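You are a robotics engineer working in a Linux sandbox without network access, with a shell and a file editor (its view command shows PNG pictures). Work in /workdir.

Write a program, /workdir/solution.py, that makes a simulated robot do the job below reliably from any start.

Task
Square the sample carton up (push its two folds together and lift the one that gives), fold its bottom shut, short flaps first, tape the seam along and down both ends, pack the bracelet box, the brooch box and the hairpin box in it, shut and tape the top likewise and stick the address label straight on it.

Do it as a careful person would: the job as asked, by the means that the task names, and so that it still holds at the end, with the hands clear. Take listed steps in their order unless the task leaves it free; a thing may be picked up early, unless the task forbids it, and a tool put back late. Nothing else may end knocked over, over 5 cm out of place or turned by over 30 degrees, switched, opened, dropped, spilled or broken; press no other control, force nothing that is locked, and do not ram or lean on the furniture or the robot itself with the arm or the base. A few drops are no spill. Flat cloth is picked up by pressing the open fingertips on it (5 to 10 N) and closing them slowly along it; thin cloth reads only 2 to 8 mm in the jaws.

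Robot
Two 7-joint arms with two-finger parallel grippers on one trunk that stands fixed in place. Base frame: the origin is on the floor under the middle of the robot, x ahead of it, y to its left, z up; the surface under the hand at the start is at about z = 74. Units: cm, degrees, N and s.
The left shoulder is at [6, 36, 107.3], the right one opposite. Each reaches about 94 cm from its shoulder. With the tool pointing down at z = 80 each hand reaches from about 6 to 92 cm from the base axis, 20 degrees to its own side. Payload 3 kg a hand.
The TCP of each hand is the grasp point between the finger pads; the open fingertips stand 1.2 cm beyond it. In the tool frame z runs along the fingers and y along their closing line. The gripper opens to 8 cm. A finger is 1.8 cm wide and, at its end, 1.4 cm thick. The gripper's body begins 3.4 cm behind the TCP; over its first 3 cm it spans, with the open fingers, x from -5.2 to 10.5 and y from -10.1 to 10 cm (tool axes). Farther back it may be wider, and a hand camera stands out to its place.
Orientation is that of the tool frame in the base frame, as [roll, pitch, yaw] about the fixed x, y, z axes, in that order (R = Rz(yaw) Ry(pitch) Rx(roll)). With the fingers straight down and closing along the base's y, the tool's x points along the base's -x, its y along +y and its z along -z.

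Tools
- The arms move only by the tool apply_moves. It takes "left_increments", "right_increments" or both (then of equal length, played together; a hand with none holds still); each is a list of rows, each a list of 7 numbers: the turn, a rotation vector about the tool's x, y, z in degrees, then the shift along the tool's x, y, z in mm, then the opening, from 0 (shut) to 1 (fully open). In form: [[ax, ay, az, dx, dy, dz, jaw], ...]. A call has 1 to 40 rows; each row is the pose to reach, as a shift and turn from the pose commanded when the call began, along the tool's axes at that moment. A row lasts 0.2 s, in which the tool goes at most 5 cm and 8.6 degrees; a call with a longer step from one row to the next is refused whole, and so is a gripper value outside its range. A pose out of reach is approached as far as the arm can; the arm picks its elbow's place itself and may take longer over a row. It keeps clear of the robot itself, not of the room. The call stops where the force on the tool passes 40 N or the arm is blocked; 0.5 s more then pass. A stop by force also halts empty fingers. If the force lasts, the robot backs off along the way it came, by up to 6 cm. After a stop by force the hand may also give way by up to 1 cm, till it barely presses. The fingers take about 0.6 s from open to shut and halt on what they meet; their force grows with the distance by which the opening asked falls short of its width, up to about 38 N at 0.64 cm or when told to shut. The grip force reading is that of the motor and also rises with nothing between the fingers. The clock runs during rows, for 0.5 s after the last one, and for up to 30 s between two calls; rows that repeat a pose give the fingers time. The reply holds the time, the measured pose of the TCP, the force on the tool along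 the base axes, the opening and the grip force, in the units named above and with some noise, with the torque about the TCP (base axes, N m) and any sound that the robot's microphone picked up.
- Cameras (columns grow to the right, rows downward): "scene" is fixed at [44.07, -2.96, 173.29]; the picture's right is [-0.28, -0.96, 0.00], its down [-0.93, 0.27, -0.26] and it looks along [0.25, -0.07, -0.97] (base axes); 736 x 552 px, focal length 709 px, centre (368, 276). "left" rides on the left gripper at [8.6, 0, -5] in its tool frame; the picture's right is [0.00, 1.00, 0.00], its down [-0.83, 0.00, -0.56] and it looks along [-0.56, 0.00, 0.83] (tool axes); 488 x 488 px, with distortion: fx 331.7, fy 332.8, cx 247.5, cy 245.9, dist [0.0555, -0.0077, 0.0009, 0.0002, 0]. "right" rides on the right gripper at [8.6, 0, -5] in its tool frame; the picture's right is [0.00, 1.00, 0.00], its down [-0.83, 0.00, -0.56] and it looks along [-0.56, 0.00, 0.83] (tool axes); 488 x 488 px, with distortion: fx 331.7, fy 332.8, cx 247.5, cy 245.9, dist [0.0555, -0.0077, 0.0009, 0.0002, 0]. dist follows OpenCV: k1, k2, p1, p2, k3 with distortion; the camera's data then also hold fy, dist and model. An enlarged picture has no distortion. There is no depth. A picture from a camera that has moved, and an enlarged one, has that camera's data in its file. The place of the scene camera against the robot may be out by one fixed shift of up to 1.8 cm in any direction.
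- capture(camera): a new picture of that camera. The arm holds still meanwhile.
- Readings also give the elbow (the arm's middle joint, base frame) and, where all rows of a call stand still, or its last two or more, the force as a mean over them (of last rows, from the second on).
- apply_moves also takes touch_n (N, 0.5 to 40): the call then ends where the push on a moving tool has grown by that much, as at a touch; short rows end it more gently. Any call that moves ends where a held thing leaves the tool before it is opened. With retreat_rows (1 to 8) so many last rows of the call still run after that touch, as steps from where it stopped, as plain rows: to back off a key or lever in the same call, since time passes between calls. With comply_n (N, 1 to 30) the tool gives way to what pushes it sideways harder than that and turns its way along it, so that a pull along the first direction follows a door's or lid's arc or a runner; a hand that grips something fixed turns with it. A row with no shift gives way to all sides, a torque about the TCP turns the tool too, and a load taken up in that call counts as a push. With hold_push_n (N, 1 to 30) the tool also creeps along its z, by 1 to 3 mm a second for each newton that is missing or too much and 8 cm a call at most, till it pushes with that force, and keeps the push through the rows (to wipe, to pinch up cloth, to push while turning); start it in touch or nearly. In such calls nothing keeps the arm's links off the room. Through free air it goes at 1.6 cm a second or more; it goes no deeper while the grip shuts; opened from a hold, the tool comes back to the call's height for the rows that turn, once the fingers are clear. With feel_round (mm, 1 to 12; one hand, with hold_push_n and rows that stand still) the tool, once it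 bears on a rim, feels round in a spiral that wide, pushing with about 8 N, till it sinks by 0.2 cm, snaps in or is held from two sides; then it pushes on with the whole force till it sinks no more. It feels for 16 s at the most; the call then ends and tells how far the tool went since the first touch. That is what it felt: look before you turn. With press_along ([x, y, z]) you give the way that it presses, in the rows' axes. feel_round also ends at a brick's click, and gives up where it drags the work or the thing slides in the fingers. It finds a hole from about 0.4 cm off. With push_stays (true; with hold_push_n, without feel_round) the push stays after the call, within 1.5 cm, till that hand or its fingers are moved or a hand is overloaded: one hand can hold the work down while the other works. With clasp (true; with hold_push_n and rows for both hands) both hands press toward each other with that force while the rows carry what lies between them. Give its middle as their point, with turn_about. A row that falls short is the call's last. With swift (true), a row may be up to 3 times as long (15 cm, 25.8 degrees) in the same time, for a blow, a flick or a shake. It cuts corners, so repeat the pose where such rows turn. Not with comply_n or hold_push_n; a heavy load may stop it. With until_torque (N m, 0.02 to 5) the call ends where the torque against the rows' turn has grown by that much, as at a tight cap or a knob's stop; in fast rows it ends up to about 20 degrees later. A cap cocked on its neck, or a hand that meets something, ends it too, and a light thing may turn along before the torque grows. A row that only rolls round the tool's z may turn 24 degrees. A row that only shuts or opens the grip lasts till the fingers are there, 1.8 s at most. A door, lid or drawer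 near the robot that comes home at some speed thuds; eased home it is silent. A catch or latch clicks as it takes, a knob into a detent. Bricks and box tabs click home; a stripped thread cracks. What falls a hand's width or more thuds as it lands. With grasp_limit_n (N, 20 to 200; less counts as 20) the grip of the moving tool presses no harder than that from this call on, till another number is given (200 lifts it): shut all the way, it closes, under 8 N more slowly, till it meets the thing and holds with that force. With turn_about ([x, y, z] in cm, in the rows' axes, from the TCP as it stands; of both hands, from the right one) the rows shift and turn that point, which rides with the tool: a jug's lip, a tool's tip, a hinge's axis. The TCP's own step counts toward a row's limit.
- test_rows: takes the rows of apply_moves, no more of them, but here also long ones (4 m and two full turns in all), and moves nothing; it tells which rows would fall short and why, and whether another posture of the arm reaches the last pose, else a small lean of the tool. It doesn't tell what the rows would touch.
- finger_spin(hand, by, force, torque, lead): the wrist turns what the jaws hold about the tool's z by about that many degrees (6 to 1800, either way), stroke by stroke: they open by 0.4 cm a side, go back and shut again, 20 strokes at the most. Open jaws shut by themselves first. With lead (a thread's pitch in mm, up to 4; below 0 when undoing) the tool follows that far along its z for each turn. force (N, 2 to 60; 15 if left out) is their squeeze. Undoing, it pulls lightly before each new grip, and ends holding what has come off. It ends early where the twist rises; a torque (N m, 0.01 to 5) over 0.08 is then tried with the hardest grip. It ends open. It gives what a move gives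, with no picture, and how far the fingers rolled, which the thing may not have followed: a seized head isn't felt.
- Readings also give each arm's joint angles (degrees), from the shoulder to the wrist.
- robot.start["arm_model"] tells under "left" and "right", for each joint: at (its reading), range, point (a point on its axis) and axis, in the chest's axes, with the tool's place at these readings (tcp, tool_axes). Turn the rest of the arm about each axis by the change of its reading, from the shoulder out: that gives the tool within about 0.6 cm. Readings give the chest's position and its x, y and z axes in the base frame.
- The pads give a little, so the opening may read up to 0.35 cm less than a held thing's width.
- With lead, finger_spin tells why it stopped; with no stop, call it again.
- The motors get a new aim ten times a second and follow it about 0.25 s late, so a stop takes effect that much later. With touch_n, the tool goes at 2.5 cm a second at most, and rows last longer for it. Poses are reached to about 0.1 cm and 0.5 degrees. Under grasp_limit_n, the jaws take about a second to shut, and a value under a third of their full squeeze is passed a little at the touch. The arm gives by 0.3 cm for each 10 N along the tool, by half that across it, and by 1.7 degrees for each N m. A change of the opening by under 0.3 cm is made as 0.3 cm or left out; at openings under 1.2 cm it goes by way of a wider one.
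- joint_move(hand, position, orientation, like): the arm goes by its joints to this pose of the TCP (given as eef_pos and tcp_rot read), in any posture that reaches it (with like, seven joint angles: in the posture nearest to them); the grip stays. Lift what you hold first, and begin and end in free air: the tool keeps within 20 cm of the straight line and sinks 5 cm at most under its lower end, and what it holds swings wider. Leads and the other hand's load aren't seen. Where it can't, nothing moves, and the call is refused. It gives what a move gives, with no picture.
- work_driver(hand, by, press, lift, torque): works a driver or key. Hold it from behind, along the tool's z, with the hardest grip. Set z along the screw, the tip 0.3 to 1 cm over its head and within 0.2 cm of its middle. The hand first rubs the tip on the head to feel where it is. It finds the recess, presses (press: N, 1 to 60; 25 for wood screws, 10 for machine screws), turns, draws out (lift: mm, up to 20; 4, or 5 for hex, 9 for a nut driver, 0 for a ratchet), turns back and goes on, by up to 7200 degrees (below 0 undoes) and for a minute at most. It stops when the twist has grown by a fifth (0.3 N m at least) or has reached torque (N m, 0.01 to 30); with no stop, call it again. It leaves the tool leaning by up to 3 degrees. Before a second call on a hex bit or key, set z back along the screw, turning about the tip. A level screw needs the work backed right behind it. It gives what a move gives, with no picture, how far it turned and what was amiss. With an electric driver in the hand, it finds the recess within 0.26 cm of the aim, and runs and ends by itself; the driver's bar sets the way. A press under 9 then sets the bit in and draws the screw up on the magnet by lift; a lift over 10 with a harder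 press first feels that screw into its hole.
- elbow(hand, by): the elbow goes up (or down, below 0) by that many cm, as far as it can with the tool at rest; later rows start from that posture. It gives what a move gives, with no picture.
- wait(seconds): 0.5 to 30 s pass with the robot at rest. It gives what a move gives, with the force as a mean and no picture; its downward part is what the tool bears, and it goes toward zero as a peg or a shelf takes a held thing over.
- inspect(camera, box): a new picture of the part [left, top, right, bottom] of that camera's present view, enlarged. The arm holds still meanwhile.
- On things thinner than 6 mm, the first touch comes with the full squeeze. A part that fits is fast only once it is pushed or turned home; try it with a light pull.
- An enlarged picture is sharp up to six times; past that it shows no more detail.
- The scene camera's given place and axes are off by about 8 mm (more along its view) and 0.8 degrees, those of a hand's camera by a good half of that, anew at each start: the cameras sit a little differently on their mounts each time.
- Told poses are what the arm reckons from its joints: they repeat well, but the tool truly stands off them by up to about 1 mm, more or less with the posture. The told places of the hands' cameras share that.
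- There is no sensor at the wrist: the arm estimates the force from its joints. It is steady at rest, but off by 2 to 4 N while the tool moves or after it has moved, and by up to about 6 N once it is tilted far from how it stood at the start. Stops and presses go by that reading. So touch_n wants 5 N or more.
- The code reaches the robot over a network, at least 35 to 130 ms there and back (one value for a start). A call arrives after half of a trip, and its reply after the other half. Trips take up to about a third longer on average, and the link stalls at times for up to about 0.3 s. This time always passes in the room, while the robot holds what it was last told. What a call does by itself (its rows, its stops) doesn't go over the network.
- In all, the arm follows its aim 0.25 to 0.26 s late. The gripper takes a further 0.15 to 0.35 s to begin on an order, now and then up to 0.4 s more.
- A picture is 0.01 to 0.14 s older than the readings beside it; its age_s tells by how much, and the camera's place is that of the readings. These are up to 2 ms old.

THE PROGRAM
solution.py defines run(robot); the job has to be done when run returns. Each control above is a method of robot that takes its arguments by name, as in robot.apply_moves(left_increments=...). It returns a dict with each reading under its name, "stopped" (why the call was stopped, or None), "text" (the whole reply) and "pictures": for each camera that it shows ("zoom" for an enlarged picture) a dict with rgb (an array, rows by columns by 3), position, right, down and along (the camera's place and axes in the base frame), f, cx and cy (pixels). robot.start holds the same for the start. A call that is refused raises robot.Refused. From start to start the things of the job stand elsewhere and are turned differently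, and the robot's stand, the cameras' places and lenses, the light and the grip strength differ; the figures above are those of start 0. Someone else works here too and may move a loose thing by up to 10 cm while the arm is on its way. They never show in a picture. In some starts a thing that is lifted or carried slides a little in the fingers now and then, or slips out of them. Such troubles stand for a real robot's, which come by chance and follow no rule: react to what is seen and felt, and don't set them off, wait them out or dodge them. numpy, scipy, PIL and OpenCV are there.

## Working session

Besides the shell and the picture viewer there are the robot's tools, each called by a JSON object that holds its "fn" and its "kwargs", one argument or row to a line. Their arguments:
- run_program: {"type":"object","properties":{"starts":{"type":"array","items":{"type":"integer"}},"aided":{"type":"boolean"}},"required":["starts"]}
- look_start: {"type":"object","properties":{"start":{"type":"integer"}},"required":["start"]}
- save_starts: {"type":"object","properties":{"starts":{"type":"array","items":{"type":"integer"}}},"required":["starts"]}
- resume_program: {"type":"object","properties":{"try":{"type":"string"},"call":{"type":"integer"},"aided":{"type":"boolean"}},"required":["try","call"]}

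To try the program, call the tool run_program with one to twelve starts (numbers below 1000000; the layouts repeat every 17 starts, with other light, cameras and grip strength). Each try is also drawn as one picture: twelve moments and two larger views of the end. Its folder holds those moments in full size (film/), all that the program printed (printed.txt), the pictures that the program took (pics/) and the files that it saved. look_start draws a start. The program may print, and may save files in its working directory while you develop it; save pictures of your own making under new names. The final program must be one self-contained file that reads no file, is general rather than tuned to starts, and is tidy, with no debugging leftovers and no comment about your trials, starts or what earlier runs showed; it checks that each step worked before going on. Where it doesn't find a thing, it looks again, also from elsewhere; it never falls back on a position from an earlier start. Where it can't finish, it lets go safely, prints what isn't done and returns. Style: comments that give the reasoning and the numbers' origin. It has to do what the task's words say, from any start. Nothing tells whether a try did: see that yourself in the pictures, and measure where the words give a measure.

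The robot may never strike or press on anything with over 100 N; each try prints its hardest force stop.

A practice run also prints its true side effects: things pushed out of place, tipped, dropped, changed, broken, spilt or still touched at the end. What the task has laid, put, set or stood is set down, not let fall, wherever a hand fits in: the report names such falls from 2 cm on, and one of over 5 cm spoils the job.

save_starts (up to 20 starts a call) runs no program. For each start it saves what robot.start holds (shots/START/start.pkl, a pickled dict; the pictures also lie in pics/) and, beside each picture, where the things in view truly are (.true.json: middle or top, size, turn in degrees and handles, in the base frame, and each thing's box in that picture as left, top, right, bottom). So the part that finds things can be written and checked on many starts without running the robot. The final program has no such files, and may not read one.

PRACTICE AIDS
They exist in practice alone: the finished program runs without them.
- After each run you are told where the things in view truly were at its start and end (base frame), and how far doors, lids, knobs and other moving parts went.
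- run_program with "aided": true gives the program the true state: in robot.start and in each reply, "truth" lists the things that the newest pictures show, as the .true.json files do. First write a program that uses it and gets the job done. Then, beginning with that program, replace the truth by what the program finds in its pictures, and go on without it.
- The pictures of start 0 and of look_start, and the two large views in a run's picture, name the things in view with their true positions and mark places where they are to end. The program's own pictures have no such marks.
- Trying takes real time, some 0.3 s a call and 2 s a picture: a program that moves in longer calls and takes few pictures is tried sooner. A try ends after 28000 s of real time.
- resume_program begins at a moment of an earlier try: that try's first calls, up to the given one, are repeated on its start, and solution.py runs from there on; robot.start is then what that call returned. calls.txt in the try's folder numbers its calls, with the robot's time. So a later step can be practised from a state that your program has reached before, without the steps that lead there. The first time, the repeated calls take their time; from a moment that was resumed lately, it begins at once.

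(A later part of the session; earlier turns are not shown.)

```bash
cd /workdir; wc -l src/*.py; cat src/c_eyes.py
```

```text
   362 src/a_base.py
   203 src/b_things.py
   427 src/c_eyes.py
   980 src/d_job.py
  1972 total


# ---------------------------------------------------------------- pictures

@dataclass
class Camera:
    """What is learnt about a hand's camera: its mount's error, in its own axes, and the table's tint as it sees it."""
    mount: Pose = field(default_factory=lambda: lying_at((0, 0, 0), 0))
    wood: np.ndarray = field(default_factory=lambda: vec(0.17, -0.3))


class View:
    """An undistorted picture from a hand's camera, with the camera's calibrated pose."""

    def __init__(self, picture, hand, tool_pose, camera):
        self.hand, self.tool, self.camera = hand, tool_pose, camera
        self.focal, self.centre = vec(picture['f'], picture.get('fy', picture['f'])), vec(picture['cx'], picture['cy'])
        K = np.array([[self.focal[0], 0, self.centre[0]], [0, self.focal[1], self.centre[1]], [0, 0, 1]])
        self.size = picture['rgb'].shape[1::-1]
        maps = cv2.initUndistortRectifyMap(K, vec(*picture.get('dist', [0] * 5)), None, K, self.size, cv2.CV_32FC1)
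        self.rgb = cv2.remap(picture['rgb'], *maps, cv2.INTER_CUBIC, borderMode=cv2.BORDER_REPLICATE).astype(np.float32)
        axes = Rotation.from_matrix(np.column_stack([picture[axis] for axis in ('right', 'down', 'along')]))
        self.told = Pose(vec(*picture['position']), axes.as_matrix())
        # Pixels that show the room, and not the picture's rim or the hand's own fingers.
        usable = cv2.remap(np.ones(self.size[::-1], np.uint8), *maps, cv2.INTER_NEAREST)
        self.filled = cv2.erode(usable, np.ones((5, 5)), borderValue=0).astype(np.float32)
        for side in (-1, 1):
            finger = [(x, side * (tool_pose.gap / 2 + y), z) for x in (-1.1, 1.1)
                      for y, z in ((-0.1, 1.3), (1.6, 1.3), (0, -4.5), (3.4, -4.5))]
            cv2.fillConvexPoly(usable, cv2.convexHull(self.project(tool_pose.place(finger)).astype(np.int32)), 0)
        self.usable = cv2.erode(usable, np.ones((9, 9)), borderValue=0).astype(np.float32)
        red, green, blue = np.log(self.rgb + 8).transpose(2, 0, 1)
        self.shades = np.dstack([(red + green + blue) / 3, red - green, blue - green])
        self.cue_maps = {}

    @property
    def pose(self):
        return self.told @ self.camera.mount

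    def of_fingers(self):
        """The same picture with the fingers in it, from the camera's told place in the tool's axes."""
        view = copy.copy(self)
        view.told, view.camera, view.usable, view.cue_maps = self.tool.inverse() @ self.told, Camera(), self.filled, {}
        return view

    def colours(self):
        """For each pixel, the nearest colour of the palette."""
        tint = cv2.GaussianBlur(self.shades, (0, 0), 1)[..., 1:] - self.camera.wood
        return np.argmin([((tint - colour) ** 2) @ (1, 0.4) for colour in PALETTE.values()], axis=0)

    def shows(self, colour):
        shown = self.colours == list(PALETTE).index(colour)
        if colour == 'white':       # the grey floor has the same tint, but is darker than the table
            shown &= self.shades[..., 0] > np.median(self.shades[..., 0])
        return shown.astype(np.float32)

    def cues(self, blur, colour):
        """For each pixel its edge, as a vector at twice the angle of the edge's normal, and the share of a colour.

        Twice the angle makes an edge count the same whichever side is the darker. The vector is nearly
        1 long on the crest of any clear edge, so that no single strong edge outweighs the rest.
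        """
        if (blur, colour) not in self.cue_maps:
            smooth = cv2.GaussianBlur(self.shades, (0, 0), blur) * np.float32([1, 2, 1.3])
            dx, dy = (cv2.Sobel(smooth, -1, *way) * (blur / 8) for way in ((1, 0), (0, 1)))
            edge = np.dstack([(dx * dx - dy * dy).sum(axis=2), 2 * (dx * dy).sum(axis=2)])
            strength = np.sqrt(np.linalg.norm(edge, axis=2)) + 1e-6
            crest = cv2.dilate(strength, np.ones((2 * round(1.5 * blur) + 1,) * 2))
            cues = np.dstack([edge / (strength * (crest + 0.04))[..., None], cv2.GaussianBlur(self.shows(colour), (0, 0), blur)])
            self.cue_maps[blur, colour] = cues * self.usable[..., None]
        return self.cue_maps[blur, colour]

    def project(self, points):
        pose = self.pose
        local = (points - pose.p) @ pose.R
        return local[..., :2] / np.maximum(local[..., 2:], 0.5) * self.focal + self.centre

    def on_plane(self, pixels, z):
        """Where these pixels' rays meet the level plane at height z."""
        pose, flat = self.pose, (np.asarray(pixels) - self.centre) / self.focal
        rays = np.concatenate([flat, np.ones_like(flat[..., :1])], axis=-1) @ pose.R.T
        return pose.p + rays * (z - pose.p[2]) / np.minimum(rays[..., 2:], -1e-3)

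    @staticmethod
    def read(image, pixels):
        """An image's values at pixels given in an array of rows by columns."""
        return cv2.remap(image, np.clip(pixels, -9, 9999).astype(np.float32), None, cv2.INTER_LINEAR)

    def sees(self, pixels):
        return self.read(self.usable, pixels) > 0.5


class Plan:
    """A level grid over the table, onto which views are laid."""

    def __init__(self, z, step, low=(15, -110), high=(115, 60)):
        x, y = np.meshgrid(np.arange(low[0], high[0], step), np.arange(low[1], high[1], step), indexing='ij')
        self.points, self.step = np.dstack([x, y, np.full_like(x, z)]), step

    def lay(self, view, image, farthest=75):
        """The image on this grid, and where the view covers it."""
        pixels = view.project(self.points)
        near = np.linalg.norm(self.points - view.pose.p, axis=2) < farthest
        return view.read(image, pixels), view.sees(pixels) & near


class Overlay:
    """A shape laid over views. It scores how well the shape would fit them with slightly other parameters."""

    def __init__(self, views, shape_of, values, blur):
        def points_of(shape):
            return np.vstack([np.mean(shape.strokes(), axis=0), shape.spots])
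        self.values, shape = values, shape_of(values)
        points, (starts, ends) = points_of(shape), shape.strokes()
        # The points at the present values, then how they move with each parameter.
        motion = np.array([points] + [(points_of(shape_of(values + step)) - points) / 0.1 for step in 0.1 * np.eye(len(values))])
        self.layers, self.length = [], 1e-6
        for view in views:
            pose = view.pose
            seen = view.sees(view.project(points)[None])[0] & ~shape.hides(points, pose.p)
            if seen.sum() < 5:
                continue
            du, dv = (view.project(ends) - view.project(starts)).T
            length = np.hypot(du, dv) + 1e-9
            weights = np.zeros((len(points), 3))
            weights[:len(starts), :2] = np.column_stack([dv * dv - du * du, -2 * du * dv]) / length[:, None]
            self.length += length[seen[:len(starts)]].sum()
            weights[len(starts):, 2] = 0.5 * length[seen[:len(starts)]].sum() / max(len(shape.spots), 1)
            local = motion[:, seen] @ pose.R
            local[0] -= pose.p @ pose.R
            pixels = max(1.0, round(blur * view.focal[0] / np.median(local[0, :, 2])))
            self.layers.append((view, view.cues(pixels, shape.colour), local.astype(np.float32), weights[seen].astype(np.float32)))

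    def scores(self, trials):
        """For each trial: the length in pixels that lies on the pictures' edges, and the like for the colour."""
        offsets = np.column_stack([np.ones(len(trials)), trials - self.values]).astype(np.float32)
        total = np.zeros((len(trials), 3))
        for view, cues, local, weights in self.layers:
            at = np.tensordot(offsets, local, 1)
            pixels = at[..., :2] / np.maximum(at[..., 2:], 0.5) * np.float32(view.focal) + np.float32(view.centre)
            total += np.einsum('tpc,pc->tc', view.read(cues, pixels), weights)
        return np.column_stack([total[:, 0] + total[:, 1], total[:, 2]])


@dataclass
class Fit:
    values: np.ndarray
    score: float
    edges: float        # the share of the shape's visible edges that the pictures bear out
    colour: float       # the share of its spots that have its colour


def fit(views, shape_of, starts, spread, keep=4):
    """The parameters, within `spread` of one of the starts, at which a shape fits the views best.

    Trials strewn over blurred pictures give a few candidates; each is then narrowed down on ever sharper ones.
    """
    random, spread = np.random.default_rng(0), np.asarray(spread, float)
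    candidates = []
    for start in starts:
        overlay = Overlay(views, shape_of, np.asarray(start, float), 0.6)
        # Things are mostly where they were expected, so half of the trials stay near the start.
        reach = np.repeat([1, 0.25], 3000 // max(2, len(starts)))[:, None] * spread
        trials = start + reach * random.uniform(-1, 1, reach.shape)
        candidates += zip(overlay.scores(trials).sum(axis=1), trials)
    candidates, fits = [values for _, values in sorted(candidates, key=lambda c: -c[0])], []
    while candidates and len(fits) < keep:
        values = candidates[0]
        candidates = [other for other in candidates[:200] if np.abs((other - values) / spread).max() > 0.3]
        for blur in (0.6, 0.25, 0.08):
            overlay = Overlay(views, shape_of, values, blur)
            # A step moves the shape's points by about as much as the pictures are blurred.
            lever = np.max([np.linalg.norm(local[1:], axis=2).max(axis=1) for *_, local, _ in overlay.layers] or [1], axis=0)
            scatter = np.diag(np.minimum((blur + 0.1) / (lever + 1e-6), spread / 2) ** 2) * 2
            for _ in range(7):
                trials = random.multivariate_normal(values, scatter, 120)
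                best = trials[np.argsort(-overlay.scores(trials).sum(axis=1))[:15]]
                scatter = 0.4 * scatter + 0.6 * (best - values).T @ (best - values) / len(best)
                values = best.mean(axis=0)
        overlay = Overlay(views, shape_of, values, 0.08)
        edges, colour = overlay.scores(values[None])[0]
        fits.append(Fit(values, edges + colour - 0.15 * overlay.length, edges / overlay.length, 2 * colour / overlay.length))
    return max(fits, key=lambda f: f.score)


class Eyes:
    def __init__(self, arms):
        self.arms = arms
        self.cameras = {hand: Camera() for hand in HANDS}
        self.table_edges = None

    def look(self, *hands):
        return [View(self.arms.call('capture', camera=hand)['pictures'][hand], hand, self.arms.pose(hand), self.cameras[hand])
                for hand in hands]

    # ------------------------------------------------------------ calibration

    def learn_wood(self, views):
        """The commonest tint before the robot is that of the bare table."""
        plan = Plan(TABLE, 2, (42, -75), (78, 18))
        for hand, camera in self.cameras.items():
            laid = [plan.lay(view, cv2.blur(view.shades, (15, 15))) for view in views if view.hand == hand]
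            tints = np.vstack([shades[seen][:, 1:] for shades, seen in laid])
            alike = (np.abs(tints[:, None] - tints) < (0.015, 0.04)).all(axis=2)
            camera.wood = tints[alike[alike.sum(axis=1).argmax()]].mean(axis=0)

    def grain_matches(self, views, reach):
        """Pairs of pixels in two views that show the same spot of the table's grain."""
        plan, half = Plan(TABLE, 0.15), 16
        far = half + round(reach / plan.step)
        laid = []
        for view in views:
            shades, seen = plan.lay(view, view.shades, 60)
            grain = cv2.GaussianBlur(shades[..., 0], (0, 0), 0.8) - cv2.GaussianBlur(shades[..., 0], (0, 0), 5)
            # Only bare wood is at the table's height. The flat carton is redder by 0.09 or more.
            bare = (np.abs(cv2.blur(shades, (12, 12))[..., 1:] - view.camera.wood) < (0.05, 0.15)).all(axis=2)
            laid.append((view, grain, cv2.erode((seen & bare).astype(np.uint8), np.ones((2 * half + 5,) * 2))))
        matches = []
        for (one, grain, seen), (two, other, also) in itertools.combinations(laid, 2):
            pairs = []
            for i, j in np.argwhere((seen & also)[far:-far:16, far:-far:16]) * 16 + far:
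                likeness = cv2.matchTemplate(other[i - far:i + far + 1, j - far:j + far + 1],
                                             grain[i - half:i + half + 1, j - half:j + half + 1], cv2.TM_CCOEFF_NORMED)
                _, best, _, (col, row) = cv2.minMaxLoc(likeness)
                if best > 0.7 and 0 < min(row, col) and max(row, col) < len(likeness) - 1:
                    peak = [at + (c - a) / (2 * (2 * b - a - c) + 1e-9) for at, (a, b, c) in (
                        (row, likeness[row - 1:row + 2, col]), (col, likeness[row, col - 1:col + 2]))]
                    pairs.append((plan.points[i, j], plan.points[i, j] + vec(*peak, far - half) * plan.step
                                  - (far - half) * plan.step))
            if pairs:
                here, there = np.swapaxes(pairs, 0, 1)
                matches.append((one, one.project(here), two, two.project(there)))
        return matches

    def calibrate(self, views):
        """Correct each camera's mount: the fingers show how it is shifted, the table's grain how it is turned."""
        tcp = {}        # in the camera's axes: where the TCP should be, and where the picture has it
        for hand in HANDS:
            own = [view.of_fingers() for view in views if view.hand == hand]
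            shift = self.accept(f'the {hand} fingers', fit(own, lambda p: FINGERS.at(lying_at(p, 0)), [0 * X], (1.3, 1, 1.5)), 0.25)
            tcp[hand] = own[0].told.inverse().place([0 * X, shift])

        def misfit(turns):
            for hand, turn in zip(HANDS, turns.reshape(2, 3)):
                R = Rotation.from_rotvec(turn, degrees=True).as_matrix()
                self.cameras[hand].mount = Pose(tcp[hand][0] - R @ tcp[hand][1], R)
            gaps = [(one.on_plane(here, TABLE) - two.on_plane(there, TABLE))[:, :2] for one, here, two, there in matches]
            return np.concatenate(gaps + [0.05 * turns.reshape(3, 2)]).ravel()
        turns, matches = np.zeros(6), []
        misfit(turns)
        self.learn_wood(views)
        # A degree on either mount adds up to 2 cm on the table.
        for reach, scale in ((2.1, 0.3), (0.8, 0.06)):
            matches = self.grain_matches(views, reach)
            turns = least_squares(misfit, turns, loss='cauchy', f_scale=scale).x
            gaps = np.linalg.norm(misfit(turns).reshape(-1, 2), axis=1)
        if (gaps < 0.25).sum() < 60:
            raise Snag('the cameras could not be calibrated on the table')

    # ------------------------------------------------------------ finding things

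    @staticmethod
    def shares(views, colour, z):
        """A plan at height z and, on it, the share of the views that show this colour."""
        plan = Plan(z, 0.5, (20, -100), (108, 55))
        shown, seen = np.swapaxes([plan.lay(view, view.shows(colour), 90) for view in views], 0, 1)
        return plan, (shown * seen).sum(axis=0) / np.maximum(seen.sum(axis=0), min(2, len(views)))

    def find_table(self, views):
        """The table is the largest area of wood, with the carton on it."""
        (plan, wood), (_, card) = (self.shares(views, colour, TABLE) for colour in ('wood', 'card'))
        parts, _ = ndimage.label(ndimage.binary_opening(ndimage.gaussian_filter(wood + card, 1) > 0.6, iterations=4))
        top = parts == np.bincount(parts[parts > 0]).argmax()
        self.table_edges = ConvexHull(plan.points[top][:, :2]).equations

    def margin(self, points):
        """How far each point is from the nearest edge of the table; below 0 beyond it."""
        return -(points[..., :2] @ self.table_edges[:, :2].T + self.table_edges[:, 2]).max(axis=-1)

    def accept(self, what, found, edges, colour=-1.0):
        if found.edges < edges or found.colour < colour:
            raise Snag(f'{what} is not to be seen')
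        return found.values

    def locate(self, what, views, shape, z, guess=None, mark=0 * X, period=360, least=(0.3, 0.25)):
        """The pose of a shape that lies level at height z. The search starts from patches of its colour.

        `mark` is the middle of the largest such patch in the shape's axes. Where a thing really lies, it has
        about 1.5 times the `least` shares of edges and colour; elsewhere the edges come to 0.1.
        """
        plan, share = self.shares(views, shape.colour, z + shape.spots[0, 2])
        density = ndimage.gaussian_filter(share, 5) - ndimage.gaussian_filter(share, 16)    # no wide areas
        density *= np.where(self.margin(plan.points) > -6, 1, 0.2)      # the room has all colours
        starts = []
        if guess:
            starts.append((*guess.place(mark)[:2], guess.heading))
            density *= np.linalg.norm(plan.points[..., :2] - starts[0][:2], axis=2) < 18
        for _ in range(1 if guess else 4):
            seed = plan.points.reshape(-1, 3)[density.argmax()]
            density *= np.linalg.norm(plan.points - seed, axis=2) > 12
            # From near by, too little of a long thing shows to tell its ends apart.
            headings = guess.heading + np.arange(-60, 91, 30) if guess else range(0, period, 30)
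            starts += [(*seed[:2], heading) for heading in headings]

        def pose_of(values):
            return lying_at((*values[:2], z), values[2]) @ lying_at(-level(mark), 0)
        pose = pose_of(self.accept(what, fit(views, lambda values: shape.at(pose_of(values)), starts, (4, 4, 18)), *least))
        return lying_at(pose.p, guess.heading + wrap(pose.heading - guess.heading, period)) if guess else pose

    def box(self, name, views, guess=None):
        return self.locate(f'the {name} box', views, box_shape(name), TABLE + BOXES[name][2] / 2, guess, period=180)

    def gun(self, views, guess=None):
        """The gun's pose. It lies on its plate, or as high and as tilted as the guess."""
        guess_pose = guess or lying_at(GUN_LEVEL * Z, 0)
        tilt = Pose(0 * X, turned(Z, -guess_pose.heading) @ guess_pose.R)
        mark = ROLL if on_its_plate(guess_pose) else 0 * X
        return self.locate('the tape gun', views, GUN.at(tilt), guess_pose.p[2], guess and guess @ tilt.inverse(),
                           tilt.place(mark), least=(0.4, 0.12)) @ tilt

    def rough_guns(self, views):
        """Three poses that put the gun's handle on blue in the views, and its roll and roller on tape."""
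        def evidence(*colours):
            # Bare wood rules a point out; behind anything else it may be hidden.
            images = [cv2.GaussianBlur(1.3 * sum(map(view.shows, colours)) - 0.7 * view.shows('wood') - 0.3, (0, 0), 2)
                      * view.usable for view in views]
            return lambda points: sum(view.read(image, view.project(points)) for view, image in zip(views, images))
        blue, tape = evidence('blue'), evidence('blue', 'tape')
        grid = np.vstack([Plan(z, 1.5).points for z in np.arange(TABLE + 1.5, TABLE + 28, 1.5)])
        # The higher a point, the fewer views see it and the likelier it is a blue thing far off in the room.
        likely = blue(grid) - 9 * (self.margin(grid) < -4) - 0.03 * grid[..., 2]
        model = np.vstack([np.linspace(-5 * X, 5 * X, 5), ring(ROLL, 4)[:-1:4], ROLLER])
        random = np.random.default_rng(0)
        for _ in range(3):
            seed = grid.reshape(-1, 3)[likely.argmax()]
            likely[np.linalg.norm(grid - seed, axis=2) < 9] = -99
            p, R = seed + 3 * random.normal(size=(15000, 3)), Rotation.from_quat(random.normal(size=(15000, 4)))
            for spread in (1.5, 1, 0.7, 0.4, 0.2):
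                points = p[:, None] + model @ R.inv().as_matrix()
                scores = (blue(points[:, :5]).mean(axis=1) + tape(points[:, 5:]).mean(axis=1)
                          - 9 * (points[..., 2].min(axis=1) < TABLE))
                best = np.repeat(np.argsort(-scores)[:100], 50)
                shift, turn = spread * random.normal(size=(2, len(best), 3))
                p, R = p[best] + shift, R[best] * Rotation.from_rotvec(turn * (0.3, 0.08, 0.08))
            yield Pose(p[0], R[0].as_matrix())

    def fallen_gun(self, views):
        """After a fall the gun may rest in any way, also on or against another thing. Its edges settle how."""
        found = max((fit(views, lambda values: GUN.at(posed(values[:3], values[3:])),
                         [(*rough.p, roll, *rough.angles[1:]) for roll in range(0, 360, 30)], (2, 2, 2, 18, 15, 15), keep=6)
                     for rough in self.rough_guns(views)), key=lambda found: found.score)
        # A score of 500 takes two views; in a single one the room can mimic the gun.
        gun = posed(*self.accept('the tape gun', found, 0.33 if found.score > 500 else 1).reshape(2, 3))
        return lying_at(gun.at_height(GUN_LEVEL).p, gun.heading) if on_its_plate(gun) else gun

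    def label(self, views, guess=None):
        return self.locate('the label', views, FED_LABEL, TABLE + FEEDER[2], guess, least=(0.35, 0.3))

    def leaflet(self, views):
        """It stands at the back of the table and faces the robot."""
        starts = list(itertools.product(range(78, 103, 8), range(-48, 1, 8), (-10, 10)))
        x, y, heading = self.accept('the leaflet', fit(
            views, lambda values: LEAFLET.at(lying_at((*values[:2], TABLE), values[2])), starts, (4, 4, 10), keep=8), 0.15)
        return lying_at((x, y, TABLE), heading)

    def stuck_label(self, views, guess):
        return self.locate('the label on the carton', views, BARE_LABEL, guess.p[2], guess, period=180)

    def lying_carton(self, views, skew):
        k = Carton(0 * X, 0, skew=skew)
        pose = self.locate('the carton', views, k.shape().at(lying_at(-TABLE * Z, 0)), TABLE, mark=7.5 * X, least=(0.2, 0.05))
        return replace(k, c=level(pose.p), heading=pose.heading)

    def carton(self, views, guess, loose=()):
        """Measure the carton's place, and then each loose angle together with the place."""
        k = guess
        for name in (None, *loose):
            def carton_of(values):
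                moved = replace(k, c=vec(*values[:2], 0), heading=values[2])
                return moved if not name else replace(moved, skew=values[3]) if name == 'skew' else moved.folded(**{name: values[3]})
            place = (*k.c[:2], k.heading)
            if name:
                angle, slack = (k.skew, 2) if name == 'skew' else (k.flaps[name], 0.3)
                starts = [(*place, max(2, angle + off) if name == 'skew' else angle + off) for off in (-30, -15, 0, 15, 30)]
                found = fit(views, lambda values: carton_of(values).shape(), starts, (slack, slack, 2 * slack, 9))
            else:
                found = fit(views, lambda values: carton_of(values).shape(), [place], (11, 11, 15))
            k = carton_of(found.values)
        # Many of the carton's edges are flat joints that hardly show: a true fit comes to 0.25 to 0.45.
        self.accept('the carton', found, 0.17)
        return k

    @staticmethod
    def support(views, shape):
        """The share of a shape's edges that the views bear out."""
        overlay = Overlay(views, lambda values: shape, np.zeros(1), 0.08)
        return overlay.scores(np.zeros((1, 1)))[0, 0] / overlay.length

    @staticmethod
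    def tape_gaps(views, k):
        """Where tape is lacking, judged in each hand's view of its own half of the carton.

        Tape is less blue than the card beside it by 0.3 in the shade and by 1.1 on the top.
        """
        gaps = []
        for view in views:
            out = -k.inward(view.hand)
            top = k.c + (k.rim + CARD / 2) * Z
            for part, line in (('on the seam', [top + s * out for s in (1, 5, 9)]),
                               (f'on the {view.hand} end', [top + 11.36 * out - z * Z for z in (1.5, 2.5, 3.5)])):
                middle, beside = (np.median(view.read(view.shades, view.project(
                    np.array(line)[:, None] + across[:, None] * direction(k.heading + k.skew)))[..., 2], axis=1)
                    for across in (np.linspace(-1.5, 1.5, 9), np.r_[-6:-3.5:5j, 3.5:6:5j]))
                if (middle - beside).max() > -0.17:
                    gaps.append(part)
        return gaps

    def gun_turn(self, view, hand):
        """How far the held gun has turned in the jaws. Only the other hand's camera, facing the nose, tells that."""
        found = fit([view], lambda values: GUN_NOSE.at(hand @ gun_grip(0, values[0]).inverse()), [(0,)], (10,))
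        return self.accept("the gun's nose", found, 0.35)[0]

    def gun_slide(self, view, turn):
        """How far the held gun has slid along itself, seen from the hand that holds it."""
        found = fit([view], lambda values: GUN.at(view.tool @ gun_grip(values[0], turn).inverse()), [(0,)], (2.5,))
        return self.accept('the gun in the hand', found, 0.3)[0]
```

```bash
cd /workdir; cat tools/t_gun6.py; ls tools; cat view/stocks.txt | head -50
```

```text
import sys; sys.path.insert(0,'/workdir/tools')
from vis import *
def posed(values): return Pose(values[:3], Rotation.from_euler('xyz', values[3:], degrees=True).as_matrix())
ANY = Shape([HANDLE], [ring(ROLL + w * Z, radius) for w in (2.4, -2.4) for radius in (5.35, 3.64)] + [ring(ROLLER + (0.3, 0.1, 2.4), 1.2), PLATE], 'blue',
            np.vstack([spots(ROLL + 2.4 * Z, 4.4, 4.4, 4)] + [spots(vec(0, 0, d), 10, 1, 4) @ turned(X, a) for a, d in ((0, 1.25), (90, 1.02), (180, 1.25), (270, 1.02))]),
            [(lying_at(ROLL, angle), (7.5, 7.5, 4.8)) for angle in (0, 30, 60)] + [block((11, 1.2, -2.7), (11.4, 5.5, 0.4))])
def rough(e,views,n=3):
    def maps(*colours):
        return [cv2.GaussianBlur(1.3*sum(map(v.shows,colours))-0.7*v.shows('wood')-0.3,(0,0),2)*v.usable for v in views]
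    blue,body=maps('blue'),maps('blue','tape')
    def evidence(images,points): return sum(v.read(im,v.project(points)) for v,im in zip(views,images))
    points=np.vstack([Plan(z,1.5,(20,-100),(105,50)).points for z in np.arange(TABLE+1.5,TABLE+28,1.5)])
    ev=(evidence(blue,points)-9*(e.margin(points)<-4)-0.03*(points[...,2]-TABLE)).ravel(); points=points.reshape(-1,3)
    random=np.random.default_rng(0); out=[]
    handle=np.linspace(-5*X,5*X,5); rest=np.vstack([ring(ROLL,4)[:-1:4],ROLLER])
    for _ in range(n):
        seed=points[ev.argmax()]; ev[np.linalg.norm(points-seed,axis=1)<9]=-99
        p,R=seed+3*random.normal(size=(15000,3)),Rotation.random(15000,random)
        for spread in (1.5,1,0.7,0.4,0.2):
            M=R.as_matrix()
            at=lambda pts: p[:,None]+pts@M.transpose(0,2,1)
            sc=evidence(blue,at(handle)).mean(axis=1)+evidence(body,at(rest)).mean(axis=1)
            sc-=9*(at(rest)[...,2].min(axis=1)<TABLE)
            best=np.repeat(np.argsort(-sc)[:100],50)
            p,R=p[best]+spread*random.normal(size=(5000,3)),R[best]*Rotation.from_rotvec(spread*random.normal(size=(5000,3))*(0.3,0.08,0.08))
        out.append((Pose(p[0],R[0].as_matrix()),sc.max()))
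    return out
def fine(e,views,g):
    _,pitch,heading=Rotation.from_matrix(g.R).as_euler('xyz',degrees=True)
    return fit(views,lambda values:ANY.at(posed(values)),[(*g.p,roll,pitch,heading) for roll in range(0,360,30)],(2,2,2,18,15,15),keep=6)
if __name__=='__main__':
  fs=open('view/stocks.txt').read().split(); cache={}
  for i in [int(a) for a in sys.argv[1:]] or range(len(fs)):
    f=fs[i]; run=f.split('/')[1]
    if run not in cache: cache[run]=eyes_for(run)[0]
    e=cache[run]; d=load(f,e); vs=d['views']; t=d['true']; t0=time.time()
    cs=sorted([(fine(e,vs,g),g,s) for g,s in rough(e,vs)],key=lambda c:-c[0].score); r,g,s=cs[0]; q=posed(r.values)
    print(i,dev.rpy(t),fmt(t.inverse().place(g.p),0),f'a{math.degrees(math.acos(g.R[:,0]@t.R[:,0])):.0f} s{s:.1f} ->',fmt(t.inverse().place(q.p)),dev.rpy(q),f'e{r.edges:.2f} c{r.colour:.2f} {time.time()-t0:.0f}s',[(round(c[0].score),round(c[0].edges,2)) for c in cs])
bad.sh
brief.sh
drop.sh
dry.py
ed.py
ends.py
full.sh
gunk.py
gunk2.py
gunk3.py
gunk4.py
gunrect.py
k.py
labk.py
last.sh
lay2.py
layouts.py
log.sh
look.py
montage.py
nulltest.py
pics.py
res.sh
sheet.py
stocks.py
story.sh
t_carve.py
t_gun6.py
t_looks.py
t_survey.py
vis.py
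runs/077_start39/looks/0249_stock.pkl
runs/082_start39/looks/0287_stock.pkl
runs/082_start39/looks/0348_stock.pkl
runs/084_start39/looks/0371_stock.pkl
runs/086_start39/looks/0524_stock.pkl
runs/087_start39/looks/0557_stock.pkl
runs/087_start39/looks/0589_stock.pkl
runs/088_start39/looks/0650_stock.pkl
runs/092_start39/looks/0649_stock.pkl
runs/092_start39/looks/0693_stock.pkl
runs/092_start39/looks/0765_stock.pkl
runs/092_start39/looks/0809_stock.pkl
runs/092_start39/looks/0873_stock.pkl
runs/092_start39/looks/0950_stock.pkl
runs/092_start39/looks/0982_stock.pkl
runs/093_start108/looks/0191_stock.pkl
runs/093_start108/looks/0292_stock.pkl
runs/093_start108/looks/0536_stock.pkl
runs/093_start108/looks/0568_stock.pkl
runs/093_start108/looks/0600_stock.pkl
runs/093_start108/looks/0676_stock.pkl
runs/093_start108/looks/0708_stock.pkl
runs/093_start108/looks/0740_stock.pkl
runs/093_start108/looks/0780_stock.pkl
runs/093_start110/looks/0234_stock.pkl
runs/093_start110/looks/0362_stock.pkl
runs/093_start110/looks/0458_stock.pkl
runs/093_start110/looks/0812_stock.pkl
runs/093_start110/looks/1071_stock.pkl
runs/093_start110/looks/1295_stock.pkl
runs/093_start110/looks/1327_stock.pkl
runs/093_start110/looks/1391_stock.pkl
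runs/093_start110/looks/1423_stock.pkl
runs/093_start110/looks/1575_stock.pkl
runs/093_start113/looks/0355_stock.pkl
runs/093_start117/looks/0187_stock.pkl
runs/093_start117/looks/0220_stock.pkl
runs/093_start117/looks/0261_stock.pkl
```

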